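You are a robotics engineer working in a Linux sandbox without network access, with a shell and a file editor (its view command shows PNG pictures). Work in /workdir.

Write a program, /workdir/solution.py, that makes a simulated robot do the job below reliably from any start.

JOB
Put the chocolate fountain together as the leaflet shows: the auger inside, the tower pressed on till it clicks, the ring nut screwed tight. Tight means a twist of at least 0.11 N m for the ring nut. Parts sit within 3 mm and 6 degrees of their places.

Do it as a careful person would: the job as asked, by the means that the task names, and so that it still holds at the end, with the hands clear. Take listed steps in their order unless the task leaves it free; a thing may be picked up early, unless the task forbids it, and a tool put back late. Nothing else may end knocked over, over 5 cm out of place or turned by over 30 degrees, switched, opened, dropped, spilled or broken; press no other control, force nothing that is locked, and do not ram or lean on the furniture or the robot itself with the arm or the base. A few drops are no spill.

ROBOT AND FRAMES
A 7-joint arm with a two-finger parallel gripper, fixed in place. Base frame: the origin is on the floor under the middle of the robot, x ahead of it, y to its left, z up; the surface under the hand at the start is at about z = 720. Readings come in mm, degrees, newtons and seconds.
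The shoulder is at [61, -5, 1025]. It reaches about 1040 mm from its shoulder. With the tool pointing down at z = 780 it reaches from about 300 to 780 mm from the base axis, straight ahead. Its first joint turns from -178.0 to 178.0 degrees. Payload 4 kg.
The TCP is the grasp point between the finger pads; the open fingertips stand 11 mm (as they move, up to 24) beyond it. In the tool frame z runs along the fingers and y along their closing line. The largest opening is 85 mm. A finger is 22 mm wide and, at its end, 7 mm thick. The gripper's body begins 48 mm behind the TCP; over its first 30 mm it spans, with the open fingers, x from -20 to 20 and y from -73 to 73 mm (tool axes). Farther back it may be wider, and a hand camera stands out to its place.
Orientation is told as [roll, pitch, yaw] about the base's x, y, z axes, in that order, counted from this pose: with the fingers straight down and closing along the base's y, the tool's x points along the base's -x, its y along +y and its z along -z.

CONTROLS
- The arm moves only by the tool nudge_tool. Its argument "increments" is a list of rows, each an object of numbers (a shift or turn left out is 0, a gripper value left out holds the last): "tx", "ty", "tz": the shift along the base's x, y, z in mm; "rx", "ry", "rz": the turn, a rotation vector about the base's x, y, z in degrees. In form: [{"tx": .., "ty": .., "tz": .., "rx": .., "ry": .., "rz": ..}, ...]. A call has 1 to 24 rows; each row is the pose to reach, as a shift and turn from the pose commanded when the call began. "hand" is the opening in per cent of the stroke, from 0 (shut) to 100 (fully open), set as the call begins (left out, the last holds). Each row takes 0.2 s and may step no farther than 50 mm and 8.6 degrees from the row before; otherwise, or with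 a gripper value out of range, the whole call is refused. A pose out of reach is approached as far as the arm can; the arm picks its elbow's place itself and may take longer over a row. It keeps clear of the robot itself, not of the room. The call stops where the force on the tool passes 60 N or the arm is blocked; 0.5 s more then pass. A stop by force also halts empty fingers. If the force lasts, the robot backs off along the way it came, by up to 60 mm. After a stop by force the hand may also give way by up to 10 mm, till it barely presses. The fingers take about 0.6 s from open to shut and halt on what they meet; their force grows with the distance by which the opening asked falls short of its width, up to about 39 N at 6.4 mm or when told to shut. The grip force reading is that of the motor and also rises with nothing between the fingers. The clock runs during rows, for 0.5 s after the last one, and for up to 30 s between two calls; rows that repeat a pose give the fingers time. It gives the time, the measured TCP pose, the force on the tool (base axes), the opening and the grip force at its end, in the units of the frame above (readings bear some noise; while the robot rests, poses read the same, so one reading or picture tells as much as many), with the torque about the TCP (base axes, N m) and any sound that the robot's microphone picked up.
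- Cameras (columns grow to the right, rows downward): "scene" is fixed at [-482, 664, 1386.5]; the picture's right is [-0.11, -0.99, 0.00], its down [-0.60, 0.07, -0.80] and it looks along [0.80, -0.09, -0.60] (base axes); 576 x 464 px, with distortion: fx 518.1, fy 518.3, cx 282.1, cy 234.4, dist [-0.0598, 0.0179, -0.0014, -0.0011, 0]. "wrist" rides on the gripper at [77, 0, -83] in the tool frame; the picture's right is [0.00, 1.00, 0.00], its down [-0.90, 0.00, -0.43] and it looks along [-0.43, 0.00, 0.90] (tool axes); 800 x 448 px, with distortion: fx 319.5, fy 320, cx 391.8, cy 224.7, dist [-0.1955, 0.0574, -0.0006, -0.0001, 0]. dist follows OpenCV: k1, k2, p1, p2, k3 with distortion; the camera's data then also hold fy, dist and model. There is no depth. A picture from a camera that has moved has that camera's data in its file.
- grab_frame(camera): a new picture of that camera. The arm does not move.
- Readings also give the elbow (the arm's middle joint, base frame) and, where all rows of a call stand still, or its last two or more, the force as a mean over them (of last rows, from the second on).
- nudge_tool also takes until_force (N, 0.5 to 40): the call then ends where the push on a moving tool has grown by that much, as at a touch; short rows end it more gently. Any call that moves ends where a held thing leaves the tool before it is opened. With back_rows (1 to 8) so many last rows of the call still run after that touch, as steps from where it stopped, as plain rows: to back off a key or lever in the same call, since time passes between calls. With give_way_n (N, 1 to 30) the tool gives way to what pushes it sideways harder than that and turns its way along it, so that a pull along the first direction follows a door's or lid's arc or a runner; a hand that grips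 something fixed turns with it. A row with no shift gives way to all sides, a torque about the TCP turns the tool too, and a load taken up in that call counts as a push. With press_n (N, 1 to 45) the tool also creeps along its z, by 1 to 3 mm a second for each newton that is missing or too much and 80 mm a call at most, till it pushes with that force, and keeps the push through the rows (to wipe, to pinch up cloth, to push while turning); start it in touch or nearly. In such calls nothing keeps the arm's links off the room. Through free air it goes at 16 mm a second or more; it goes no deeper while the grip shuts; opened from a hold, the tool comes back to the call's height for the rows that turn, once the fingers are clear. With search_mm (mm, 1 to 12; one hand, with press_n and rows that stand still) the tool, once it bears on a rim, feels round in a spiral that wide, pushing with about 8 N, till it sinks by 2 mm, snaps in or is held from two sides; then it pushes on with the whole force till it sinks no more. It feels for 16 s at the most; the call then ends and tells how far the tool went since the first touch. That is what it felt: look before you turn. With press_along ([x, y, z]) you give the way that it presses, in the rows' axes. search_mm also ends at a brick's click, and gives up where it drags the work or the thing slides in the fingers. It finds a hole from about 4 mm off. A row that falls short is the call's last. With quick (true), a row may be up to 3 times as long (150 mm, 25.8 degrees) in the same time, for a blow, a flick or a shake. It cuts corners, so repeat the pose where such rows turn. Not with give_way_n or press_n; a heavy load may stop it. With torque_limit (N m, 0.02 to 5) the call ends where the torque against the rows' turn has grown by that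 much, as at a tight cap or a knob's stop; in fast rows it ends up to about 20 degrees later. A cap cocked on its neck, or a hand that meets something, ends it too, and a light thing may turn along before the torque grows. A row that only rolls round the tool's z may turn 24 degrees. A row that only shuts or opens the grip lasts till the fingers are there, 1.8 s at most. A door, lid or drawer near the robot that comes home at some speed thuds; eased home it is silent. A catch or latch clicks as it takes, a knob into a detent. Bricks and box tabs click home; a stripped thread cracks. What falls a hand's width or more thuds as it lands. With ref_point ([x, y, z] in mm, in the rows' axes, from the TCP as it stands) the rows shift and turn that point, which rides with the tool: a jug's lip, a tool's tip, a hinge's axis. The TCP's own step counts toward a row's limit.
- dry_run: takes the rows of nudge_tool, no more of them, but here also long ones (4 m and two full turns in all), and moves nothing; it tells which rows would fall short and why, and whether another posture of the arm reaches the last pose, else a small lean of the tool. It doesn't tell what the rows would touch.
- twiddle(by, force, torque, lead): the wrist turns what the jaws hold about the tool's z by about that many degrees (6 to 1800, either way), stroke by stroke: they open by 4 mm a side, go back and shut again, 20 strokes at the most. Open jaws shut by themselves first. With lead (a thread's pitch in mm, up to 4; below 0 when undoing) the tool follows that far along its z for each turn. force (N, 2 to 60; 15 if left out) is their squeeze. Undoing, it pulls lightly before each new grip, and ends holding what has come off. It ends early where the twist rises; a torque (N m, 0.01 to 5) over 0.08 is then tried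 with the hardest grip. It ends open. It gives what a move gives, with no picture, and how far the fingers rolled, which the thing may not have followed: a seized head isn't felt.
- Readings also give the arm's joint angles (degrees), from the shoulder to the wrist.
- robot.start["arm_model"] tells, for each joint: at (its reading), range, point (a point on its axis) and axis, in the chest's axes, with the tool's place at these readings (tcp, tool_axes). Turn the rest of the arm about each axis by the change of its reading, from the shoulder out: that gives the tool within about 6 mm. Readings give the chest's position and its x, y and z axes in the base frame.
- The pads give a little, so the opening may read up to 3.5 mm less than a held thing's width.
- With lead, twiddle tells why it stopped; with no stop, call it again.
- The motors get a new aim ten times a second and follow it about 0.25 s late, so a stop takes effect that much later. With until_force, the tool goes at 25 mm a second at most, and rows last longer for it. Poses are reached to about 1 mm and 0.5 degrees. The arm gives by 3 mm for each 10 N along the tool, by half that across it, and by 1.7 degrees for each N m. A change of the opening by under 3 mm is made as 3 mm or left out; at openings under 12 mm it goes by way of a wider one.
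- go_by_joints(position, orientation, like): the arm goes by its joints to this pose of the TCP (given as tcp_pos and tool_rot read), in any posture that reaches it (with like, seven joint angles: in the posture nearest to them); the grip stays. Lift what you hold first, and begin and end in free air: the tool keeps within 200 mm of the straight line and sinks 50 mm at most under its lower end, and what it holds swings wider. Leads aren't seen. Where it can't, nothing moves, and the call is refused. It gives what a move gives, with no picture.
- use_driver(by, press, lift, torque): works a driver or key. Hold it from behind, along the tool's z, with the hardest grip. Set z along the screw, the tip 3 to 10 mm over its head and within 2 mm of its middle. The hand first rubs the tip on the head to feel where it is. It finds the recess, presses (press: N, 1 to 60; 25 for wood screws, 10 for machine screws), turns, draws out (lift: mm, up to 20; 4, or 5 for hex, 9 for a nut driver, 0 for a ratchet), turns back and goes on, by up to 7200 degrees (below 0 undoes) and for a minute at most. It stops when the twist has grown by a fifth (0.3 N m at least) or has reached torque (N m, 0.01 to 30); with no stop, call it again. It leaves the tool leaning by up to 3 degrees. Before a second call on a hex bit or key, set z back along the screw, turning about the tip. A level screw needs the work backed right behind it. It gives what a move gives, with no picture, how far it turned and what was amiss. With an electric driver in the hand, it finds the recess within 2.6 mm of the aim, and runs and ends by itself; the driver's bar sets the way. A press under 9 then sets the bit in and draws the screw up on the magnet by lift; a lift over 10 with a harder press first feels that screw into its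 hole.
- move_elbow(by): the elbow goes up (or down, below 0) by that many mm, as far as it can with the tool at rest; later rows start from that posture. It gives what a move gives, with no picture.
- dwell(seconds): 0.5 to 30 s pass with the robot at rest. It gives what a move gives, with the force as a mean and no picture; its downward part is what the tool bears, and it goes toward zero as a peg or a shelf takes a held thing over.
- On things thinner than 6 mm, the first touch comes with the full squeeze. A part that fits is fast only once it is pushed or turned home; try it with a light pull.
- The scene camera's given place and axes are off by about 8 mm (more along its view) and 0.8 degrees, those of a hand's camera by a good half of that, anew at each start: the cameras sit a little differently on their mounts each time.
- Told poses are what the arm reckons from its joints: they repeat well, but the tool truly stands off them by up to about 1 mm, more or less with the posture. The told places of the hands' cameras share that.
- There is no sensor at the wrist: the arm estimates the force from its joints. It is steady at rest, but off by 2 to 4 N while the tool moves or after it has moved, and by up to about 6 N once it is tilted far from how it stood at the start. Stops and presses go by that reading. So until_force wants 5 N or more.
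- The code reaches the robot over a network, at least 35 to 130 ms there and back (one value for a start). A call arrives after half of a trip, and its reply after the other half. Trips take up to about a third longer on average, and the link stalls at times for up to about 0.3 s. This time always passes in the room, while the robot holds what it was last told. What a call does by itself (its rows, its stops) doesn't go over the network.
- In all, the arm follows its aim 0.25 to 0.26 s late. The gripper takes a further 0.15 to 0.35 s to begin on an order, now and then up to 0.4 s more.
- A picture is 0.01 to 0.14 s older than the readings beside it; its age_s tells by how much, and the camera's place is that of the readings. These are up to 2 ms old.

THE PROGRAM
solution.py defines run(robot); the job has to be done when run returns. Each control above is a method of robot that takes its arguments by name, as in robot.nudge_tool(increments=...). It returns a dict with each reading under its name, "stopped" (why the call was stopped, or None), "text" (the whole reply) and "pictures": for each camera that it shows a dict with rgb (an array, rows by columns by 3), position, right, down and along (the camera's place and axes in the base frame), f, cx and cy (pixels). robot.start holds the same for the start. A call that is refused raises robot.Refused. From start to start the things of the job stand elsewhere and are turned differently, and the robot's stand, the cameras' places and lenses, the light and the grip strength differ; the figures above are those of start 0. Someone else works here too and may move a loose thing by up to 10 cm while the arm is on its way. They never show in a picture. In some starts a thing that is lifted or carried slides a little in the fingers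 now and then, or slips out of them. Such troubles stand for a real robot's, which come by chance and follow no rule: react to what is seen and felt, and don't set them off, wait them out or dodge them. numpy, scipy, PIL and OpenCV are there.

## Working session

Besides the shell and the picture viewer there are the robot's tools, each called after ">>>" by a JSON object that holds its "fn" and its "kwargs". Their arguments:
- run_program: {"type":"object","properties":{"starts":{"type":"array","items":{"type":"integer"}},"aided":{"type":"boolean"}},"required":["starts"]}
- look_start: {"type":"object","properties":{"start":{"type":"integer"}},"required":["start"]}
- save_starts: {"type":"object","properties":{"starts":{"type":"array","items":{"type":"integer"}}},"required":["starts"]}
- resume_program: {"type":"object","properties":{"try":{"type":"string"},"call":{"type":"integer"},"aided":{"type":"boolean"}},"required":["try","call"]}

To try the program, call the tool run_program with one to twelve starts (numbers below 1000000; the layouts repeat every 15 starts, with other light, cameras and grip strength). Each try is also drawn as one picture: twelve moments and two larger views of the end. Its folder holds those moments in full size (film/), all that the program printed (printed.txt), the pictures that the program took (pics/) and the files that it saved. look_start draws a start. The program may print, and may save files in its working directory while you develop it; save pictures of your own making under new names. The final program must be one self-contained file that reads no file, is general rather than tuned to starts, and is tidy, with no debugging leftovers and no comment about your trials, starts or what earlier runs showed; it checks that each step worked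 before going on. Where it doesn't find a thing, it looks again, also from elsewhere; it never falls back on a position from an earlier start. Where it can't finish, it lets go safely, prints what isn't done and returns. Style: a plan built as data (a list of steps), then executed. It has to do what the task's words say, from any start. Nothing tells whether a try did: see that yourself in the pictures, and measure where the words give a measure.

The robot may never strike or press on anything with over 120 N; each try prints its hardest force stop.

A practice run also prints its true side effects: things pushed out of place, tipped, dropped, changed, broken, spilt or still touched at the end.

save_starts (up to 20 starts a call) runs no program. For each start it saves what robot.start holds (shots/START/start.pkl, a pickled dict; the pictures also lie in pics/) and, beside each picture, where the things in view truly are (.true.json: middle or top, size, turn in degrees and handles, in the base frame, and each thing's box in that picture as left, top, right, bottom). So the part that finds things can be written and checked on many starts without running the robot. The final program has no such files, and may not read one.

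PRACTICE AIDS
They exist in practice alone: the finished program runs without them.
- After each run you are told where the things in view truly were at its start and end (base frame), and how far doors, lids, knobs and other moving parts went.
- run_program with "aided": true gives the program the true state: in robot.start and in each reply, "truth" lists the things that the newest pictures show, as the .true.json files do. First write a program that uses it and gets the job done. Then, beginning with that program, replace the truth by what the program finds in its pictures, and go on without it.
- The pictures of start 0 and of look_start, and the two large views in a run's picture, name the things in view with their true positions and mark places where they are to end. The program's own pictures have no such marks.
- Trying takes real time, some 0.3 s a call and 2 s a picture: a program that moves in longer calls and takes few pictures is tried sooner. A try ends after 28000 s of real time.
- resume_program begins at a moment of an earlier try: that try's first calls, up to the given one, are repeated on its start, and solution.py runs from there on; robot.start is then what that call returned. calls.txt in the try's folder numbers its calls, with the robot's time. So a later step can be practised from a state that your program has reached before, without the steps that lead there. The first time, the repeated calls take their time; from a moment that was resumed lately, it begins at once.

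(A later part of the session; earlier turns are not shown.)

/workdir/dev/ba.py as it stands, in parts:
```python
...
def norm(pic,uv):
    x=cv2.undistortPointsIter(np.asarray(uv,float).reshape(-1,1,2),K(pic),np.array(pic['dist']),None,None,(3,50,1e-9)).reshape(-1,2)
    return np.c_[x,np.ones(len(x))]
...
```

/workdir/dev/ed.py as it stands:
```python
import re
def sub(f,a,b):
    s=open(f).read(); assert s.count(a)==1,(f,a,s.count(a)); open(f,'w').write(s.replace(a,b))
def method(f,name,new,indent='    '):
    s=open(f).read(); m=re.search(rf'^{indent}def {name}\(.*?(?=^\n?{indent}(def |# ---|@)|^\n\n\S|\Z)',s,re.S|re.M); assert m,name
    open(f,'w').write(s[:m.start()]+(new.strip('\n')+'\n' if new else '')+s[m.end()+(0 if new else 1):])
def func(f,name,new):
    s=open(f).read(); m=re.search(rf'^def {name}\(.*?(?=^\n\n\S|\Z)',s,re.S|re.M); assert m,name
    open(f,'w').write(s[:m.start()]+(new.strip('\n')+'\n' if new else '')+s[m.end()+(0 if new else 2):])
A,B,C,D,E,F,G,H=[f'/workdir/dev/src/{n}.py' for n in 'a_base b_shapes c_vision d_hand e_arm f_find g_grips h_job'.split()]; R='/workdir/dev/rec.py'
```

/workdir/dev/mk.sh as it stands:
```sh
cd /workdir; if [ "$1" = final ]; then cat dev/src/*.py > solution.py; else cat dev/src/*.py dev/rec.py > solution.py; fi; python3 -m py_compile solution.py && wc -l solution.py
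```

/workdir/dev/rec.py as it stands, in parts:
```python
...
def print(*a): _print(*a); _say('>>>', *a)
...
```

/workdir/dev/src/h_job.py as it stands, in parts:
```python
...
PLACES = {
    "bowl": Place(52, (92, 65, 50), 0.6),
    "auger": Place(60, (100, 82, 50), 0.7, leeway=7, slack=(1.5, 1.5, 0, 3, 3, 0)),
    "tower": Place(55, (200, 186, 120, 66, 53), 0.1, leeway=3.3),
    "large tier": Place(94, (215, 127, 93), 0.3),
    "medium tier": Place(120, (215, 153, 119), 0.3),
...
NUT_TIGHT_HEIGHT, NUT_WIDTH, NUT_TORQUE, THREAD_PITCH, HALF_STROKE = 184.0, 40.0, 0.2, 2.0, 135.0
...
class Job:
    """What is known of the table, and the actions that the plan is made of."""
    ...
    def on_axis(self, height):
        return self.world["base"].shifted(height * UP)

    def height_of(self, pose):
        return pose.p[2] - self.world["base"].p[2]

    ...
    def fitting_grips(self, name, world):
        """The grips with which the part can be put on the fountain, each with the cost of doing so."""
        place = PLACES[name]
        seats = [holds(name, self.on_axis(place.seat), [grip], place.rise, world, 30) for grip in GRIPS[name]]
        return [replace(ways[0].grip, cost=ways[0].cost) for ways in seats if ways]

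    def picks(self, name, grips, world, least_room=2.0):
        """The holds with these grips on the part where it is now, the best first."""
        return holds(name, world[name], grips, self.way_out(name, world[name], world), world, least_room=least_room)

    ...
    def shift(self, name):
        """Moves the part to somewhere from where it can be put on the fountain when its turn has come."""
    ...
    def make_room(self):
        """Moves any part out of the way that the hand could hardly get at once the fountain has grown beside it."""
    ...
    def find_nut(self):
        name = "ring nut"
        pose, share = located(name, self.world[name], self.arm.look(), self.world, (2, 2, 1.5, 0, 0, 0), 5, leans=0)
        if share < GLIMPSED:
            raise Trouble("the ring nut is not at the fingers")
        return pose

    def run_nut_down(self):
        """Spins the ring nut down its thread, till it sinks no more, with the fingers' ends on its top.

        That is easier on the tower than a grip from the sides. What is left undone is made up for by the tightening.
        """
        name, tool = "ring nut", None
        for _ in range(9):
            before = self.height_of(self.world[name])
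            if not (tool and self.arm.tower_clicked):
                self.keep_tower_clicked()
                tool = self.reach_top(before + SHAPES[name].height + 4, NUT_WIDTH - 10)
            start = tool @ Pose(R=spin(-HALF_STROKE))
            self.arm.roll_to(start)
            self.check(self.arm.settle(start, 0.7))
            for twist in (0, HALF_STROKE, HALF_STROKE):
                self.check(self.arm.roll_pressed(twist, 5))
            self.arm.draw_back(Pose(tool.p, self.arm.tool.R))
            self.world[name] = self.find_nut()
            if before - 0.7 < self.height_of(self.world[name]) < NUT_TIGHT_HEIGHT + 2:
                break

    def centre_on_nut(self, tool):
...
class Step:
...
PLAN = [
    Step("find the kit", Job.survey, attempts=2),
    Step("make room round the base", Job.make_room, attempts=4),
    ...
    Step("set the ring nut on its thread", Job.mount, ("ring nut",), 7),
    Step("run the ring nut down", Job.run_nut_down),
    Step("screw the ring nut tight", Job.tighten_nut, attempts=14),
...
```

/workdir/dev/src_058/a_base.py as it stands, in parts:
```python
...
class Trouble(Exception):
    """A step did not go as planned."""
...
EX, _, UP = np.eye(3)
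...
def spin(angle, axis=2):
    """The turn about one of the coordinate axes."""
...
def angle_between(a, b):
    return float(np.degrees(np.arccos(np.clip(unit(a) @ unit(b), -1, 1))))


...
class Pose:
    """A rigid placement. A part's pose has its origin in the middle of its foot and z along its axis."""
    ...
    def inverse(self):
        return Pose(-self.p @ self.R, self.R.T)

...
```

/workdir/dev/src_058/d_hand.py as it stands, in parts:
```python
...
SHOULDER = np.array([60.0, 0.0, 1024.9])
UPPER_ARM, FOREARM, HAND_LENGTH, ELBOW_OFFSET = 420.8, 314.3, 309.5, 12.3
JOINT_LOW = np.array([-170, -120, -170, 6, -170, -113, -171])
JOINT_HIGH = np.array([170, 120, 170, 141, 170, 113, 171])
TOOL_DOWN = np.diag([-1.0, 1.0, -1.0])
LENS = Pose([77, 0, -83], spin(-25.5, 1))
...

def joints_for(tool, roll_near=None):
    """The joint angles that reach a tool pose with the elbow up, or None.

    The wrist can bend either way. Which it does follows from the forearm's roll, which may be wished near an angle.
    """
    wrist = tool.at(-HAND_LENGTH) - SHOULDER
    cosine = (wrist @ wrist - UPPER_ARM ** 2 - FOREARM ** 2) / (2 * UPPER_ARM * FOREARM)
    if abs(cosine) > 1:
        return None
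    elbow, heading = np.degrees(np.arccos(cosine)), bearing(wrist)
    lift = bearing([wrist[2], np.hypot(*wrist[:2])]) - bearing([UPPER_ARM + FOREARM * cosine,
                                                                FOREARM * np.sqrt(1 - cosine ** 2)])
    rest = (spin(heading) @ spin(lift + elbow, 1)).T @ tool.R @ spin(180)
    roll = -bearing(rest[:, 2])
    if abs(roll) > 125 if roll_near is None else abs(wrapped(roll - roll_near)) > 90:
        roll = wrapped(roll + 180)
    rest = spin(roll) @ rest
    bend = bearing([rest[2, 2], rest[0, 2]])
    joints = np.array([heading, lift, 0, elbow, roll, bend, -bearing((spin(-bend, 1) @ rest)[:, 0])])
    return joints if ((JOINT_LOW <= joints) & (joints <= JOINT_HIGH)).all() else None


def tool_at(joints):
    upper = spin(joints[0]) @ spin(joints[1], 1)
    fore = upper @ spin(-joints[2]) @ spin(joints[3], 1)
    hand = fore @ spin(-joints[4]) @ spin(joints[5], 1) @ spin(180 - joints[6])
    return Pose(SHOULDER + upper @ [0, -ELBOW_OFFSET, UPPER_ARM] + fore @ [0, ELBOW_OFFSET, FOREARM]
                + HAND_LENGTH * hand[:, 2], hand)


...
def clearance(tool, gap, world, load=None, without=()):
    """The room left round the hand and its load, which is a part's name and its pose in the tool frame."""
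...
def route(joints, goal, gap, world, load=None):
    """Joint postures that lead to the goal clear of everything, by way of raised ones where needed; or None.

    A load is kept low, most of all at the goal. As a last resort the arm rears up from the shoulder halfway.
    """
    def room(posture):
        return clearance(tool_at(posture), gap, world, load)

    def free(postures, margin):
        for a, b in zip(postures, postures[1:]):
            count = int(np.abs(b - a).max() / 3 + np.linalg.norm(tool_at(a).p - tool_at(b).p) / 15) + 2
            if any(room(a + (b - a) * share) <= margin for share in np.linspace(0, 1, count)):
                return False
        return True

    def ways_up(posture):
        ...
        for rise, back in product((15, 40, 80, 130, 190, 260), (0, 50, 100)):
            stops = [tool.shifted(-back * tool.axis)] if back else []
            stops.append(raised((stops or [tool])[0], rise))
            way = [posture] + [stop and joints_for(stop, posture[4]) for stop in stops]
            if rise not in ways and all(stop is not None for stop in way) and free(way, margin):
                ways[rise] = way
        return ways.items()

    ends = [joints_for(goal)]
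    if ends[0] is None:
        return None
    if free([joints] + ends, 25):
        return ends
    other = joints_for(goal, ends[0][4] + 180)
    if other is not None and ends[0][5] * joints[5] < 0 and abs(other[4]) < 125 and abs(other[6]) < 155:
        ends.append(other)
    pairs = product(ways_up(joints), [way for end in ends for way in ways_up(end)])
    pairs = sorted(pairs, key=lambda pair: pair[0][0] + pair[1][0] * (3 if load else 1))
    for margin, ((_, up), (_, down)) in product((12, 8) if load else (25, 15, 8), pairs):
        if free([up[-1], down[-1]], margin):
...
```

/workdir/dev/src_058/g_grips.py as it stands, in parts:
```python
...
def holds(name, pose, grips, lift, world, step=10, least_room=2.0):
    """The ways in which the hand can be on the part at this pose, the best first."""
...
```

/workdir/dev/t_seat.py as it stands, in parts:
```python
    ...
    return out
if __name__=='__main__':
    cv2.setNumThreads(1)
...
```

```bash
cd /workdir && cat dev/rec.py dev/sum.sh dev/load.py; cat dev/src/g_grips.py
```

```text
# ---- practice recorder
import pickle as _pickle, traceback as _tb, time as _time
np.set_printoptions(suppress=True, precision=1, linewidth=200)
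_LOG, _SNAPS, _TRUTH = [], [], {}
_NAMES = {'fountain base': 'base', 'fountain bowl': 'bowl', 'fountain tower': 'tower', 'chocolate fountain kit board': 'board', 'chocolate fountain leaflet': 'leaflet'}
def _say(*a): _LOG.append(f'[{len(_R.log) - 1} p{len(_SNAPS) - 1} {_R.t:.0f}s] ' + ' '.join(str(x) for x in a))
def _lean(rep): return {k: rep[k] for k in rep.keys() if k not in ('pictures', 'arm_model')}
class _Rec:
    def __init__(s, robot):
        s._r = robot; s.start = robot.start; s.Refused = robot.Refused; s.log = [('start', {}, _lean(robot.start))]; s.t = 0
    def __getattr__(s, name):
        def f(**kw):
            try: rep = getattr(s._r, name)(**kw)
            except s.Refused as e:
                s.log.append((name, kw, str(e))); _say('REFUSED', name, e); raise
            s.log.append((name, kw, _lean(rep))); s.t = rep.get('time', s.t)
            if name == 'grab_frame':
                _TRUTH.clear(); _TRUTH.update({_NAMES.get(t['name'], t['name']): t for t in rep.get('truth') or []})
                j = _JOB[0]; P = lambda p: (p.p, p.R)
                _SNAPS.append(dict(i=len(s.log) - 1, cam=kw['camera'], world={n: P(p) for n, p in j.world.items()}, held=j.held, mounted=list(j.mounted),
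                                   grip=j.grip and (P(j.grip.tool), j.grip.width, j.grip.opening, j.grip.cost), mount=P(j.arm.mount), tool=P(j.arm.tool), gap=j.arm.gap, joints=j.arm.joints, truth=dict(_TRUTH)))
            if rep.get('heard') or rep.get('stopped') or name == 'twiddle':
                _say(name, 'heard', rep.get('heard'), '|', (rep.get('stopped') or '').replace('the force on the tool changed by as much as was asked', 'TOUCH').split('; the commanded')[0][:110], rep.get('tcp_pos'), rep.get('ft_force'), rep.get('finger_gap'), rep.get('fingers rolled', ''))
            return rep
        return f
_JOB = []
def _wrap(name, after=None, before=None):
    f = getattr(Job, name)
    def g(self, *a, **k):
        b = before(self, *a) if before else None
        r = f(self, *a, **k)
        if after: after(self, r, b, *a)
        return r
    setattr(Job, name, g)
def _d(a, b): return f'{a.p - b.p} {angle_between(a.axis, b.axis):.1f}deg'
def _sh(n, s): return '%.2f' % support(n, s.world[n], [_V[0]], s.world)[0]
_V = [None]; _look = Arm.look
def _lk(s): _V[0] = _look(s); return _V[0]
Arm.look = _lk
def _err(n, p): return f"ERR {p.outer(SHAPES[n].middle) - _TRUTH[n]['centre']} tilt {p.tilt:.0f}/{_TRUTH[n]['tilt']}" if n in _TRUTH and p else ''
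_wrap('__init__', before=lambda s, r: _JOB.insert(0, s))
_wrap('take', before=lambda s, n, h: _say('TAKE', n, 'cost %.0f' % h.cost, 'lean %.0f' % angle_between(h.tool.axis, -UP), 'open', h.grip.opening, joints_for(h.tool).round()), after=lambda s, r, b, n, h: _say('  gap', s.grip.width))
_wrap('look_closely', before=lambda s, n: s.world[n], after=lambda s, r, b, n: _say('  close look', _sh(n, s), _d(s.world[n], b), _err(n, s.world[n])))
def _mg(s, r, b, v):
    t = s.arm.tool.shifted(v.drift); p = t @ s.grip.tool.inverse()
    _say('  grip', _d(s.grip.tool.inverse(), b.inverse()), 'sup %.2f' % support(s.held, p, [v], s.world)[0], 'at', p.p - s.world['base'].p, 'tilt %.1f' % p.tilt, _err(s.held, p))
_wrap('measure_grip', before=lambda s, v: s.grip.tool, after=_mg)
def _at(s): p = s.arm.tool @ s.grip.tool.inverse(); return p.p - s.world['base'].p
_low = Job.lower
def _lower(s, a, e, o, *m, **k):
    b = _at(s) - o; r = _low(s, a, e, o, *m, **k); _say('  lower', b, '->', _at(s) - o, 'F', s.arm.force); return r
Job.lower = _lower
_wrap('find_on_fountain', after=lambda s, r, b, n, v: _say('  SEAT', n, r and (_d(r, s.on_axis(PLACES[n].seat)), '%.2f' % support(n, r, [v], s.world)[0]), _err(n, r), _err('base', s.world['base'])))
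_wrap('centre_on_nut', after=lambda s, r, b, t: _say('  NUT h %.1f' % r, s.world['ring nut'].p - s.world['base'].p, 'tool', s.arm.tool.inner(s.world['ring nut'].at(15)), 'J7 %.0f' % s.arm.joints[6], _err('ring nut', s.world['ring nut'])))
_wrap('find_nut', after=lambda s, r, b: _say('  nut at', r.p - s.world['base'].p, 'lean %.1f' % angle_between(s.arm.tool.axis, -UP), 'J', s.arm.joints, _err('ring nut', r)))
_wrap('put_down', before=lambda s, t: _say('PUT DOWN', s.held, t.p))
_wrap('find_missing', before=lambda s: [n for n in PLACES if n not in s.world], after=lambda s, r, b: b and _say('SEARCHED', {n: n in s.world and (s.world[n].outer(SHAPES[n].middle).round().tolist(), round(s.world[n].tilt)) for n in b}))
_run = run; _print = print
def print(*a): _print(*a); _say('>>>', *a)
def run(robot):
    global _R
    _R = _Rec(robot); t0 = _time.process_time()
    try: _run(_R)
    except Exception: print(_tb.format_exc())
    finally:
        _say('CPU %.0f s' % (_time.process_time() - t0))
        open('log.txt', 'w').write('\n'.join(_LOG) + '\n')
        _pickle.dump((_R.log, _SNAPS), open('snaps.pkl', 'wb'))
# usage: sum.sh RUN  -> the notable lines of each try's log
for d in /workdir/runs/$1_*; do echo "== $(basename $d)"; grep -E ">>>|\]  (pop|[a-mo-r]|[t-z])[a-z]*( \||$)|REFUSED|SEARCHED|PUT DOWN|CPU|DROP|Error|_Stop" $d/log.txt | grep -v "tower has come loose" | sed 's/nudge_tool heard//; s/the commanded.*//; s/ | .*//; s/>>> [a-z ]*: />>> /' | cut -c1-150 | head -${2:-22}; done
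import glob,pickle,sys,time
for _f in sorted(glob.glob('/workdir/dev/src/*.py')): exec(compile(open(_f).read(),_f,'exec'))
from PIL import Image
np.set_printoptions(suppress=True,precision=2,linewidth=200)
def log_of(run): return pickle.load(open(glob.glob(f'/workdir/runs/{run}*')[0]+'/log.pkl','rb'))
def view_of(l,mount=Pose()):
    tool=Pose(l['p'],l['R']); cov=[(b,tool) for b in fingers(round(l.get('gap',85)),2.0)+[PALM]] if l.get('cam','wrist')=='wrist' else []
    v=View(l['pic'],mount if l.get('cam','wrist')=='wrist' else Pose(),cov); v.rgb=l['pic']['rgb']; v.tool=tool; return v
def overlay(v,world,names=None,k=1.0,box=None,dot=1):
    x0,y0,x1,y1=box or (0,0,*v.size); M=np.array([[k,0,-k*x0],[0,k,-k*y0]],float)
    im=cv2.warpAffine(v.rgb,M,(int(k*(x1-x0)),int(k*(y1-y0))),flags=cv2.INTER_CUBIC)
    for n in names or world:
        P,N,s=v.trace(SHAPES[n],world[n],bodies_of(world,[n]),4)
        for u in v.project(P)@M[:,:2].T+M[:,2]: cv2.circle(im,tuple(np.round(u*8).astype(int)),8*dot-3,(0,80,255),-1,cv2.LINE_AA,3)
    return im
def zoom(v,world,n,size=420,names=None):
    P,N,s=v.trace(SHAPES[n],world[n],[],4)
    if len(P)==0: return np.zeros((size,size,3),np.uint8)
    uv=v.project(P); c=(uv.min(0)+uv.max(0))/2; h=(uv.max(0)-uv.min(0)).max()/2+10
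    im=overlay(v,world,names or [n],size/2/h,(c[0]-h,c[1]-h,c[0]+h,c[1]+h)); return cv2.resize(im,(size,size))
def sheet(ims,cols,out='/tmp/m.png'):
    h=max(i.shape[0] for i in ims); w=max(i.shape[1] for i in ims); W=np.zeros((h*((len(ims)+cols-1)//cols),w*cols,3),np.uint8)
    for j,i in enumerate(ims): W[j//cols*h:j//cols*h+i.shape[0],j%cols*w:j%cols*w+i.shape[1]]=i
    Image.fromarray(W).save(out)
TRUE={'fountain base':'base','fountain bowl':'bowl','fountain tower':'tower','chocolate fountain kit board':'board','chocolate fountain leaflet':'leaflet'}
DEBUG=False
def rec_of(run): return pickle.load(open(sorted(glob.glob(f'/workdir/runs/*{run}'))[-1]+'/rec.pkl','rb'))
def shots_of(rec):
    out=[]; truth={}
    for i,(n,kw,r) in enumerate(rec):
        if isinstance(r,str): continue
        if 'tcp_pos' in r: last=r
        for t in r.get('truth') or []: truth[TRUE.get(t['name'],t['name'])]=t
        if n=='grab_frame':
            R=Rotation.from_euler('xyz',last['tool_rot'],degrees=True).as_matrix()@TOOL_DOWN
            out.append(dict(i=i,cam=kw['camera'],pic=r['pictures'][kw['camera']],p=np.array(last['tcp_pos']),R=R,gap=last['finger_gap'],truth=dict(truth)))
    return out
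import json,os
def run_dir(run): return sorted(glob.glob(f'/workdir/runs/*{run}*' if run[0]!='s' else f'/workdir/runs/*{run}'))[-1]
def snaps_of(run):
    d=run_dir(run); log,S=pickle.load(open(d+'/snaps.pkl','rb'))
    files=sorted((f for f in glob.glob(d+'/pics/*.png') if not os.path.basename(f).startswith('000')),key=lambda f:int(os.path.basename(f).split('_')[0]))
    files=files[len(files)-len(S):]
    for s,f in zip(S,files): s['file']=f
    return log,S
class _Arm: pass
def job_at(s):
    d=json.load(open(s['file'][:-4]+'.json')); d['rgb']=np.array(Image.open(s['file']).convert('RGB'))
    j=Job.__new__(Job); j.arm=_Arm(); j.arm.tool=Pose(*s['tool']); j.arm.gap=s['gap']; j.arm.mount=Pose(*s['mount']); j.arm.joints=s['joints']
    j.world={n:Pose(*p) for n,p in s['world'].items()}; j.held=s['held']; j.mounted=list(s['mounted']); j.grip=s['grip'] and Grip(Pose(*s['grip'][0]),*s['grip'][1:]); j.fountain_lost=False; j.failed_tools=[]
    v=view_of(dict(pic=d,p=j.arm.tool.p,R=j.arm.tool.R,gap=s['gap'],cam=s['cam']),j.arm.mount); j.arm.look=lambda:v
    return j,v
def full_world(j,v):
    w=dict(j.world)
    if j.held: w[j.held]=j.arm.tool.shifted(v.drift)@j.grip.tool.inverse()
    return w


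# ---------------------------------------------------------------- ways to hold the parts

@dataclass(frozen=True)
class Grip:
    """A way to hold a part: the tool's pose in the part's frame, and the finger gaps when shut and when open."""
    tool: Pose
    width: float
    opening: float
    cost: float = 0.0


@dataclass(frozen=True)
class Hold:
    """A grip at one of its headings round a part, with the tool's pose in the room."""
    grip: Grip
    tool: Pose
    cost: float


cost_of = attrgetter("cost")


def grip_at(axes, in_part, in_tool, width, opening, cost):
    """The grip that brings a point of the part to a point that is given from the middle of the fingertips."""
    return Grip(Pose(in_part - axes @ (in_tool + fingertip(width) * UP), axes), width, opening, cost)


def ring_grips(width, lowest, leans, cost=0.0):
    """Grips across a ring from above, with the pads' lowest corners at the given height. The first lean is best."""
    grips = []
    for lean, (play, tightness) in product(leans, ((16, 0), (8, 6))):
        sine = np.sin(np.radians(lean))
        aside = -5 * sine - lean / 10
        height = lowest + 11 * abs(sine) + aside * sine
        grips.append(grip_at(hand_turn(0, lean), height * UP, aside * EX, width, width + play,
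                             cost + tightness + 0.3 * abs(lean - leans[0])))
    return grips


def side_grips(width, height, past, leans, cost=0.0):
    """Grips across a rod at the given height, with the fingertips so far past its axis. The first lean is best."""
    return [grip_at(hand_turn(0, lean), height * UP, -past * UP, width, width + play,
                    cost + tightness + 0.3 * abs(wrapped(lean - leans[0])))
            for lean, (play, tightness) in product(leans, ((22, 0), (12, 6)))]


def pinches(point, slope, width, plays, cost=0.0):
    """Pinches of a wall, with the fingertips at this point (radius, height) and the camera to either side.

    The hand leans outward by slope, from over the part.
    """
    return [grip_at(spin(slope, 1) @ hand_turn(side, 0), np.array([point[0], 0, point[1]]), np.zeros(3), width,
                    width + play, cost + tightness)
            for side, (play, tightness) in product((90, -90), zip(plays, (0, 6)))]


def rim_pinches(radius):
    """Pinches of a tier's rim, along its slope."""
    inward = unit(np.array([-radius / 4, 9]))
    return pinches(np.array([radius - 0.5, 1]) + 12 * inward, 270 - bearing(inward), 3.5, (20, 12), 15)


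def from_below(name, grips):
    """The same grips from the part's other end."""
    return [replace(grip, tool=Pose(2 * SHAPES[name].middle, spin(180, 0)) @ grip.tool) for grip in grips]


def hooks(name):
    """The shut fingertips in the part's hollow, from either end and leaning every way."""
    depth = max(SHAPES[name].height - 5, 10)
    grips = [grip_at(spin(aside, 0) @ hand_turn(0, lean), depth * UP, -3 * UP, 0, 0, 0.3 * np.hypot(aside, lean))
             for aside, lean in square(30, 15)[:, :2] if np.hypot(aside, lean) < 35]
    return grips + from_below(name, grips)


GRIPS = {
    "bowl": pinches((77.5, 18), 25, 6.0, (24, 16)),
    "auger": ring_grips(21, 100, (0, 12, -12, 24)) + side_grips(21, 100, 7, (65, 50, 78), 20),
    "tower": side_grips(42.3, 66, 13, (68, 58, 76)) + side_grips(38.4, 91, 13, (70, 60, 80), 10),
    "large tier": ring_grips(50.6, 17.5, (50, 56)),
    "medium tier": ring_grips(46.8, 18, (15, 28, 40, 3)),
    "small tier": ring_grips(42, 18, (15, 28, 40, 3)),
    "crown": ring_grips(56.8, 1.5, (10, 22, 0, 35)) + ring_grips(56.8, 3.5, (10, 22, 0), 8),
    "ring nut": ring_grips(40, 8, (8, 0, 20, 32)) + side_grips(40, 13, 6, (70, 55), 40),
}
SHIFTING_GRIPS = {
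    "tower": side_grips(42.3, 66, 13, (90, -90, 110, -110, -70)) + side_grips(46.4, 35, 13, (90, -90, 110, -110), 10),
    "auger": [grip for height, cost in ((61, 0), (85, 5), (37, 5), (110, 10), (12, 10))
              for grip in side_grips(21, height, 7, (90, -90, 110, -110, 70, -70), cost)],
    "large tier": ring_grips(50.6, 18, (15, 32, 0, -15, -32)) + rim_pinches(66),
    "medium tier": ring_grips(46.8, 18, (52, -15, -32)) + rim_pinches(53),
    "small tier": ring_grips(42, 18, (52, -15, -32)) + rim_pinches(41),
    "crown": (ring_grips(56.8, 1.5, (48, -15, -30)) + side_grips(56.8, 6, 6, (90, -90, 65, -65, 115, -115), 10)
              + from_below("crown", ring_grips(56.8, 1.2, (58, 50, 42), 15))),
    "ring nut": ring_grips(40, 10, (-12, -25, 45)) + side_grips(40, 11, 6, (90, -90, 110, -110), 10),
}
BACK_OFF = 55.0


def all_grips(name):
    return GRIPS[name] + SHIFTING_GRIPS.get(name, [])


def backed_off(tool, by=BACK_OFF):
    return tool.shifted(-by * tool.axis)


def strain(joints):
    """How near the arm is to its limits, or to postures in which it can't move the tool finely."""
    _, _, _, elbow, roll, bend, twist = np.abs(joints)
    return (0.5 * max(25 - elbow, 0) + 0.4 * max(25 - bend, 0) + 0.3 * max(bend - 100, 0) + 0.3 * max(elbow - 130, 0)
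            + 0.05 * roll + 0.3 * max(roll - 90, 0) + 0.01 * twist + 0.2 * max(twist - 150, 0))


def hold_cost(name, grip, tool, lift, world, least_room=2.0):
    """What speaks against taking or leaving a part so, and moving it straight by lift; None if it can't be."""
    path = [(tool, grip.width), (tool, grip.opening), (backed_off(tool, 25), grip.opening),
            (backed_off(tool), grip.opening)] + [(tool.shifted(share * lift), grip.width) for share in (0.3, 0.6, 1)]
    postures = [joints_for(pose) for pose, _ in (path[0], path[3], path[-1])]
    if any(joints is None for joints in postures) or np.ptp(postures, axis=0).max() > 70:
        return None
    tips = tool.outer(hand_points(round(grip.width)))
    if tips[:, 2].min() < TABLE_Z + 0.7 or distance_of(tips, {"board": world["board"]}) < 0.7:
        return None
    room = 12.0
    for pose, gap in path:
        room = min(room, distance_of(pose.outer(hand_points(round(gap))), world, [name, "board"], cap=room))
        if room < least_room:
            return None
    return grip.cost + 0.4 * (12 - room) ** 2 + max(map(strain, postures)) + 25 * abs(tool.R[2, 1])


def holds(name, pose, grips, lift, world, step=10, least_room=2.0):
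    """The ways in which the hand can be on the part at this pose, the best first."""
    found = []
    for grip, heading in product(grips, range(0, 360, step)):
        tool = pose @ Pose(R=spin(heading)) @ grip.tool
        cost = hold_cost(name, grip, tool, lift, world, least_room) if tool.axis[2] < -0.1 else None
        if cost is not None:
            found.append(Hold(grip, tool, cost))
    return sorted(found, key=cost_of)
```

```bash
cd /workdir && cat > dev/t_mast2.py <<'EOF'
exec(open('/workdir/dev/load.py').read())
def arm(q):
    upper=spin(q[0])@spin(q[1],1); fore=upper@spin(-q[2])@spin(q[3],1); e=SHOULDER+upper@[0,-ELBOW_OFFSET,UPPER_ARM]
    return np.vstack([np.linspace(SHOULDER,e,15),np.linspace(e,e+fore@[0,ELBOW_OFFSET,FOREARM],15)])
def dist(q):
    P=arm(np.array(q,float)); return round(np.hypot(*(P[:,:2]-[-57,165]).T).min()),round(np.linalg.norm(P-[0,190,1480],axis=1).min())
ok=[]; starts=[]
for d in sorted(glob.glob('/workdir/runs/0[5-7]*/snaps.pkl')):
    log,S=pickle.load(open(d,'rb')); q=None
    for i,(n,kw,r) in enumerate(log):
        if isinstance(r,str): print('refused',d[14:27],i,np.round(q).tolist(),dist(q),'->',np.round(kw['like']).tolist(),dist(kw['like']),r[:50])
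        elif 'joint angles' in r:
            q=r['joint angles']
            if i==0: starts.append((dist(q),d[14:27],q))
            if 'block' in str(r['stopped']): print('BLOCKED',d[14:27],q,dist(q))
            else: ok.append((*dist(q),d[14:27],i,n,q))
for k in (0,1):
    seen=set()
    for o in sorted(ok,key=lambda o:o[k]):
        if o[2] not in seen and len(seen)<14: seen.add(o[2]); print(o)
    print()
print(*sorted(starts,key=lambda s:s[0][1])[:10],sep='\n')
EOF
python3 dev/t_mast2.py 2>&1 | cut -c1-220; ls runs | tail -8; ls shots | wc -l
```

```text
refused 052_start66/s 192 [40.0, 21.0, 0.0, 95.0, 5.0, 53.0, -22.0] (202, 218) -> [111.0, 23.0, 0.0, 94.0, 15.0, 69.0, -117.0] (62, 76) it found no way there; nothing moved
refused 052_start66/s 205 [90.0, 26.0, -30.0, 94.0, 27.0, 73.0, -129.0] (116, 105) -> [91.0, 14.0, -15.0, 108.0, 14.0, 56.0, -66.0] (96, 102) it found no way there; nothing moved
refused 052_start69/s 189 [35.0, 28.0, 0.0, 84.0, 3.0, 57.0, -16.0] (202, 257) -> [103.0, 24.0, 0.0, 92.0, 16.0, 68.0, -110.0] (88, 81) it found no way there; nothing moved
refused 052_start69/s 202 [94.0, 25.0, -13.0, 92.0, 21.0, 69.0, -115.0] (114, 96) -> [88.0, 15.0, -7.0, 105.0, 9.0, 55.0, -52.0] (124, 110) it found no way there; nothing moved
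refused 053_start66/s 13 [40.0, 21.0, 0.0, 95.0, 5.0, 53.0, -22.0] (202, 218) -> [111.0, 23.0, 0.0, 93.0, 15.0, 70.0, -116.0] (63, 76) it found no way there; nothing moved
refused 053_start66/s 26 [90.0, 26.0, -30.0, 92.0, 27.0, 74.0, -128.0] (118, 107) -> [91.0, 14.0, -15.0, 107.0, 14.0, 58.0, -65.0] (98, 101) it found no way there; nothing moved
refused 055_start72/s 762 [57.0, 39.0, -3.0, 107.0, 114.0, 51.0, -146.0] (192, 253) -> [46.0, 33.0, -1.0, 114.0, 38.0, 5.0, -63.0] (200, 252) it found no way there; nothing moved
refused 055_start72/s 772 [35.0, 35.0, -18.0, 113.0, 73.0, 12.0, -95.0] (202, 293) -> [36.0, 27.0, 0.0, 121.0, -39.0, -41.0, 20.0] (202, 252) it found no way there; nothing moved
refused 055_start74/s 160 [39.0, 8.0, -1.0, 107.0, 9.0, 57.0, -44.0] (202, 202) -> [-28.0, -10.0, 0.0, 133.0, 6.0, 43.0, -21.0] (151, 173) it found no way there; nothing moved
refused 057_start72/s 118 [52.0, 43.0, -2.0, 97.0, 112.0, 45.0, -138.0] (196, 289) -> [45.0, 35.0, -1.0, 109.0, 35.0, 2.0, -57.0] (201, 263) it found no way there; nothing moved
refused 057_start72/s 128 [38.0, 36.0, -12.0, 109.0, 83.0, 6.0, -103.0] (202, 289) -> [39.0, 27.0, 0.0, 122.0, -43.0, -42.0, 23.0] (202, 243) it found no way there; nothing moved
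refused 061_start1012 237 [64.0, 37.0, -2.0, 84.0, -124.0, -72.0, 64.0] (183, 221) -> [70.0, 45.0, -1.0, 63.0, -37.0, 13.0, -18.0] (170, 247) it found no way there; nothing moved
refused 072_start2014 206 [12.0, 40.0, -1.0, 100.0, 41.0, 40.0, 76.0] (202, 369) -> [-25.0, 40.0, 0.0, 129.0, 59.0, -62.0, -10.0] (202, 426) it found no way there; nothing moved
refused 072_start2017 182 [63.0, 37.0, -3.0, 84.0, -124.0, -72.0, 64.0] (183, 221) -> [70.0, 45.0, -1.0, 62.0, -38.0, 13.0, -18.0] (171, 248) it found no way there; nothing moved
refused 074_start2016 9 [92.0, 10.0, 2.0, 140.0, 104.0, 34.0, -139.0] (120, 141) -> [112.0, 36.0, 0.0, 128.0, 85.0, 65.0, -162.0] (55, 124) it found no way there; nothing moved
refused 076_start2016 6 [87.0, 24.0, 0.0, 100.0, 40.0, 66.0, -49.0] (137, 110) -> [104.0, 18.0, 0.0, 119.0, 68.0, 57.0, -127.0] (82, 93) it found no way there; nothing moved
refused 076_start2016 15 [89.0, 19.0, -18.0, 119.0, 72.0, 62.0, -130.0] (105, 107) -> [104.0, 23.0, 0.0, 122.0, 73.0, 54.0, -136.0] (84, 80) it found no way there; nothing moved
BLOCKED 078_start3018 [86.5, 8.9, -0.9, 88.9, 0.7, 82.1, 89.8] (134, 95)
refused 079_start3021 301 [72.0, 40.0, 1.0, 62.0, 14.0, 83.0, -108.0] (168, 214) -> [104.0, 21.0, 0.0, 121.0, 72.0, 54.0, -132.0] (85, 84) it found no way there; nothing moved
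BLOCKED 079_start3021 [96.8, 26.9, 5.6, 102.4, 51.1, 61.8, -123.1] (108, 94)
(52, 388, '051_start56/s', 1, 'go_by_joints', [112.2, 74.9, -2.2, 71.6, -113.8, -98.7, 149.2])
(56, 271, '052_start66/s', 159, 'go_by_joints', [111.5, 56.7, 0.6, 43.4, 20.9, 46.9, -79.0])
(56, 268, '072_start2016', 332, 'go_by_joints', [111.3, 56.3, 0.3, 44.0, 20.6, 46.8, -79.0])
(56, 268, '079_start3021', 345, 'go_by_joints', [111.3, 56.2, 0.3, 44.5, 21.4, 46.4, -79.3])
(59, 401, '061_start1005', 195, 'dwell', [110.3, 77.4, 3.2, 9.4, 20.4, 50.9, -55.9])
(77, 281, '054_start67/s', 316, 'go_by_joints', [105.1, 58.0, 2.6, 41.5, 17.2, 46.0, -70.2])
(79, 214, '074_start2016', 37, 'go_by_joints', [104.6, 48.8, 2.2, 61.1, 48.8, 112.2, -126.5])
(82, 345, '052_start69/s', 243, 'go_by_joints', [103.4, 67.5, -4.6, 12.4, 14.5, 71.3, -41.4])
(91, 345, '061_start1011', 31, 'go_by_joints', [100.6, 67.2, 1.4, 39.5, 22.5, 83.0, -24.5])
(92, 343, '058_start81/s', 32, 'nudge_tool', [100.4, 67.0, 1.1, 39.9, 22.9, 82.6, -25.0])
(92, 364, '061_start1008', 31, 'go_by_joints', [100.3, 70.4, -0.5, 32.2, 25.6, 70.3, 12.0])
(95, 371, '055_start75/s', 30, 'go_by_joints', [99.1, 71.4, -0.2, 30.2, 25.9, 75.3, 4.6])
(97, 368, '072_start2010', 30, 'go_by_joints', [98.6, 70.9, -1.6, 31.4, 27.3, 74.7, 4.2])
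(101, 332, '055_start71/s', 31, 'go_by_joints', [97.5, 64.9, -0.2, 45.1, 25.9, 75.2, -15.4])

(100, 76, '079_start3021', 0, 'start', [88.7, 11.4, -16.6, 90.7, 3.3, 78.3, 74.2])
(102, 81, '072_start2021', 0, 'start', [85.0, 12.3, -22.5, 91.8, 4.8, 76.9, 71.9])
(111, 91, '052_start69/s', 198, 'nudge_tool', [96.2, 24.3, 0.3, 91.7, 14.3, 66.7, -100.0])
(130, 91, '078_start3018', 0, 'start', [87.5, 8.1, -1.4, 89.4, 0.3, 82.6, 91.1])
(112, 92, '072_start2010', 0, 'start', [93.2, 21.5, -11.0, 87.0, 4.2, 71.9, 75.2])
(113, 92, '072_start2017', 0, 'start', [94.0, 23.5, -11.9, 80.9, 4.8, 76.1, 73.9])
(113, 92, '076_start2016', 9, 'nudge_tool', [95.7, 21.7, 3.6, 107.2, 49.7, 61.3, -77.0])
(111, 93, '052_start67/s', 0, 'start', [95.5, 25.2, -9.3, 86.4, 4.2, 68.7, 74.5])
(116, 95, '052_start66/s', 200, 'nudge_tool', [93.7, 22.5, -3.9, 94.6, 14.5, 65.6, -99.3])
(116, 95, '053_start66/s', 21, 'nudge_tool', [93.9, 22.8, -3.7, 93.7, 14.9, 66.5, -99.2])
(113, 95, '061_start1001', 0, 'start', [93.7, 25.2, -19.2, 80.9, 8.4, 75.2, 66.6])
(118, 96, '058_start84/s', 0, 'start', [93.2, 17.7, 0.0, 93.9, 0.0, 68.4, 86.8])
(113, 105, '055_start75/s', 0, 'start', [94.7, 29.2, -30.3, 82.1, 14.9, 72.7, 53.8])
(133, 105, '072_start2013', 505, 'go_by_joints', [88.5, 22.2, 0.7, 85.5, 27.2, 51.2, -56.2])

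((100, 76), '079_start3021', [88.7, 11.4, -16.6, 90.7, 3.3, 78.3, 74.2])
((102, 81), '072_start2021', [85.0, 12.3, -22.5, 91.8, 4.8, 76.9, 71.9])
((130, 91), '078_start3018', [87.5, 8.1, -1.4, 89.4, 0.3, 82.6, 91.1])
((112, 92), '072_start2010', [93.2, 21.5, -11.0, 87.0, 4.2, 71.9, 75.2])
((113, 92), '072_start2017', [94.0, 23.5, -11.9, 80.9, 4.8, 76.1, 73.9])
((111, 93), '052_start67/s', [95.5, 25.2, -9.3, 86.4, 4.2, 68.7, 74.5])
((113, 95), '061_start1001', [93.7, 25.2, -19.2, 80.9, 8.4, 75.2, 66.6])
((118, 96), '058_start84/s', [93.2, 17.7, 0.0, 93.9, 0.0, 68.4, 86.8])
((113, 105), '055_start75/s', [94.7, 29.2, -30.3, 82.1, 14.9, 72.7, 53.8])
((162, 130), '072_start2013', [77.2, 16.7, -1.1, 93.4, 0.3, 69.8, 101.6])
077_start3018
077_start3019
077_start3020
077_start3021
077_start3022
077_start3023
078_start3018
079_start3021
15
```

View /workdir/start0/pics/000_scene.png

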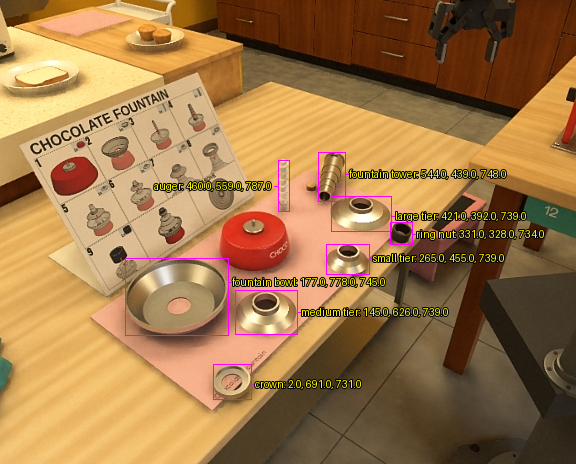

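```bash
cd /workdir && cp -r dev/src dev/src_077 && (python3 dev/t_plan.py > /tmp/plan_before.txt 2>&1; cat /tmp/plan_before.txt) && cat > /tmp/e1.py <<'EOF'
exec(open('/workdir/dev/ed.py').read())
sub(D,'''TOOL_DOWN = np.diag''','''MAST, MAST_HEAD = np.array([-57.0, 165.0]), np.array([0.0, 190.0, 1480.0])
TOOL_DOWN = np.diag''')
sub(D,'''def joints_for(tool, roll_near=None):''','''def mast_room(joints):
    """The room left between the arm's two long links and the robot's own mast with its head."""
    if joints[0] < 50:
        return 100.0
    upper = spin(joints[0]) @ spin(joints[1], 1)
    fore = upper @ spin(-joints[2]) @ spin(joints[3], 1)
    elbow = SHOULDER + upper @ [0, -ELBOW_OFFSET, UPPER_ARM]
    line = np.linspace([SHOULDER, elbow], [elbow, elbow + fore @ [0, ELBOW_OFFSET, FOREARM]], 15).reshape(-1, 3)
    return min(np.hypot(*(line[:, :2] - MAST).T).min() - 50, np.linalg.norm(line - MAST_HEAD, axis=1).min() - 122)


def joints_for(tool, roll_near=None):''')
sub(D,'''    return joints if ((JOINT_LOW <= joints) & (joints <= JOINT_HIGH)).all() else None''','''    return joints if ((JOINT_LOW <= joints) & (joints <= JOINT_HIGH)).all() and mast_room(joints) > 0 else None''')
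sub(D,'''    A load is kept low, most of all at the goal. As a last resort the arm rears up from the shoulder halfway.
    """
    def room(posture):
        return clearance(tool_at(posture), gap, world, load)
''','''    An arm that stands close to the mast first swings away from it. A load is kept low, most of all at the goal.
    As a last resort the arm rears up from the shoulder halfway.
    """
    def room(posture):
        return clearance(tool_at(posture), gap, world, load) if mast_room(posture) > mast_limit else -OUT_OF_BOUNDS
'''.replace('-OUT_OF_BOUNDS','-100.0'))
sub(D,'''    ends = [joints_for(goal)]
    if ends[0] is None:
        return None
''','''    ends, mast_limit = [joints_for(goal)], min(mast_room(joints), 0) - 5
    if ends[0] is None:
        return None
    aside = joints - 22 * np.eye(7)[0]
    if mast_room(joints) < -10 and free([joints, aside], 25) and (onward := route(aside, goal, gap, world, load)):
        return [aside] + onward
''')
sub(H,'Job.survey, attempts=2','Job.survey, attempts=4')
sub(H,'Step("run the ring nut down", Job.run_nut_down),','Step("run the ring nut down", Job.run_nut_down, attempts=5),')
EOF
python3 /tmp/e1.py && python3 dev/t_plan.py > /tmp/plan_after.txt 2>&1; diff /tmp/plan_before.txt /tmp/plan_after.txt
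```

```text
Traceback (most recent call last):
  File "/workdir/dev/t_plan.py", line 20, in <module>
    t=time.time(); print(k,Dry(ALL[k]).dry(),'%.0fs'%(time.time()-t),flush=True)
                           ~~~~~~~~~~~~~~~^^
  File "/workdir/dev/t_plan.py", line 15, in dry
    s.take(name,s.picks(name,grips,s.world)[0]); s.held=None; s.count_as_mounted(name)
                                                              ^^^^^^^^^^^^^^^^^^
AttributeError: 'Dry' object has no attribute 'count_as_mounted'
```

```bash
cd /workdir && cat > dev/t_plan.py <<'EOF'
exec(open('/workdir/dev/load.py').read())
ALL={k:{n:Pose(*p) for n,p in w.items()} for k,w in pickle.load(open('/workdir/dev/worlds/all.pkl','rb')).items()}
class _A: pass
class Dry(Job):
    def __init__(s,w): s.world=dict(w); s.mounted=[]; s.held=None; s.grip=None; s.out=[]; s.failed_tools=[]
    def first_in_reach(s,holds,approach): return holds[0]
    def take(s,name,hold):
        J=joints_for(hold.tool); s.out.append(f"{name[:3]}:{hold.cost:.0f}/{angle_between(hold.grip.tool.axis,-UP):.0f}"); p=s.world.pop(name); s.held=name; s.grip=replace(hold.grip,tool=p.inverse()@hold.tool)
    def put_down(s,tool): s.out.append('SHIFT'); s.world[s.held]=tool@s.grip.tool.inverse(); s.held=None
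    def dry(s):
        try:
            s.make_room()
            for name in PLACES:
                grips=s.fitting_grips(name,s.world)
                if not grips: raise Trouble('no seat '+name)
                if not s.picks(name,grips,s.world): s.shift(name)
                s.take(name,s.picks(name,grips,s.world)[0]); s.held=None; s.world[name]=s.on_axis(PLACES[name].seat); s.mounted.append(name)
        except Trouble as t: s.out.append('FAIL '+str(t))
        return ' '.join(s.out)
def one(k): return f'{k} '+Dry(ALL[k]).dry()
if __name__=='__main__' and len(sys.argv)==1:
    import multiprocessing as mp
    with mp.Pool(4) as p:
        for l in p.imap(one,sorted(ALL)): print(l,flush=True)
EOF
nproc; diff -r dev/src dev/src_077 && echo same; time python3 dev/t_plan.py > /tmp/plan_before.txt 2>&1; cat /tmp/plan_before.txt; ls /tmp/e1.py
```

```text
2
diff -r dev/src/d_hand.py dev/src_077/d_hand.py
9d8
< MAST, MAST_HEAD = np.array([-57.0, 165.0]), np.array([0.0, 190.0, 1480.0])
52,62d50
< def mast_room(joints):
<     """The room left between the arm's two long links and the robot's own mast with its head."""
<     if joints[0] < 50:
<         return 100.0
<     upper = spin(joints[0]) @ spin(joints[1], 1)
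<     fore = upper @ spin(-joints[2]) @ spin(joints[3], 1)
<     elbow = SHOULDER + upper @ [0, -ELBOW_OFFSET, UPPER_ARM]
<     line = np.linspace([SHOULDER, elbow], [elbow, elbow + fore @ [0, ELBOW_OFFSET, FOREARM]], 15).reshape(-1, 3)
<     return min(np.hypot(*(line[:, :2] - MAST).T).min() - 50, np.linalg.norm(line - MAST_HEAD, axis=1).min() - 122)
< 
< 
82c70
<     return joints if ((JOINT_LOW <= joints) & (joints <= JOINT_HIGH)).all() and mast_room(joints) > 0 else None
---
>     return joints if ((JOINT_LOW <= joints) & (joints <= JOINT_HIGH)).all() else None
137,138c125
<     An arm that stands close to the mast first swings away from it. A load is kept low, most of all at the goal.
<     As a last resort the arm rears up from the shoulder halfway.
---
>     A load is kept low, most of all at the goal. As a last resort the arm rears up from the shoulder halfway.
141c128
<         return clearance(tool_at(posture), gap, world, load) if mast_room(posture) > mast_limit else -100.0
---
>         return clearance(tool_at(posture), gap, world, load)
160c147
<     ends, mast_limit = [joints_for(goal)], min(mast_room(joints), 0) - 5
---
>     ends = [joints_for(goal)]
163,165d149
<     aside = joints - 22 * np.eye(7)[0]
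<     if mast_room(joints) < -10 and free([joints, aside], 25) and (onward := route(aside, goal, gap, world, load)):
<         return [aside] + onward
diff -r dev/src/h_job.py dev/src_077/h_job.py
763c763
<     Step("find the kit", Job.survey, attempts=4),
---
>     Step("find the kit", Job.survey, attempts=2),
775c775
<     Step("run the ring nut down", Job.run_nut_down, attempts=5),
---
>     Step("run the ring nut down", Job.run_nut_down),
0 bow:24/25 aug:4/12 tow:5/68 lar:33/50 med:26/15 sma:31/15 cro:0/10 rin:26/8
1 rin:5/12 SHIFT bow:24/25 aug:0/0 tow:46/80 lar:34/50 med:28/15 sma:31/15 cro:0/10 rin:20/8
2 bow:24/25 aug:0/0 tow:16/76 lar:34/50 med:28/15 sma:32/15 cro:1/10 rin:20/8
3 bow:24/25 aug:4/12 tow:31/110 SHIFT tow:23/76 lar:32/50 med:26/15 sma:31/15 cro:0/10 rin:20/8
4 bow:24/25 aug:0/0 tow:5/68 lar:33/50 med:28/15 sma:32/15 cro:1/10 rin:20/8
5 bow:24/25 aug:0/0 tow:8/68 lar:35/50 med:28/15 sma:32/15 cro:0/10 rin:21/8
6 bow:24/25 aug:0/0 tow:13/76 lar:34/50 med:28/15 sma:32/15 cro:1/10 rin:20/8
7 bow:24/25 aug:0/0 tow:14/76 lar:32/50 med:28/15 sma:31/15 cro:2/10 rin:21/8
8 bow:24/25 aug:0/0 tow:55/58 lar:34/50 med:28/15 sma:32/15 cro:2/10 rin:20/8
9 bow:24/25 aug:0/0 tow:27/68 lar:33/50 med:28/15 sma:31/15 cro:0/10 rin:22/8
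10 bow:24/25 aug:0/0 tow:22/76 lar:33/50 med:28/15 sma:31/15 cro:0/10 rin:32/8
11 bow:24/25 aug:0/0 tow:7/68 lar:33/50 med:28/15 sma:32/15 cro:1/10 rin:30/20
12 rin:4/20 SHIFT bow:24/25 aug:0/0 tow:6/68 lar:32/50 med:27/15 sma:31/15 cro:0/10 rin:20/8
13 bow:24/25 aug:0/0 tow:5/68 lar:33/50 med:28/15 sma:31/15 cro:1/10 rin:20/8
14 bow:24/25 aug:0/0 tow:8/68 lar:34/50 med:28/15 sma:32/15 cro:1/10 rin:20/8
/tmp/e1.py
real	3m15.599s
user	6m16.877s
sys	0m0.131s
```

```bash
cd /workdir && cat > /tmp/e2.py <<'EOF'
exec(open('/workdir/dev/ed.py').read())
sub(H,'''            self.world[name] = self.find_nut()
            if before - 0.7 < self.height_of(self.world[name]) < NUT_TIGHT_HEIGHT + 2:
                break
''','''            if self.arm.tower_clicked:
                self.world[name] = self.find_nut()
                if before - 0.7 < self.height_of(self.world[name]) < NUT_TIGHT_HEIGHT + 2:
                    break
''')
EOF
python3 /tmp/e2.py && sh dev/mk.sh
```

```text
2072 solution.py
```

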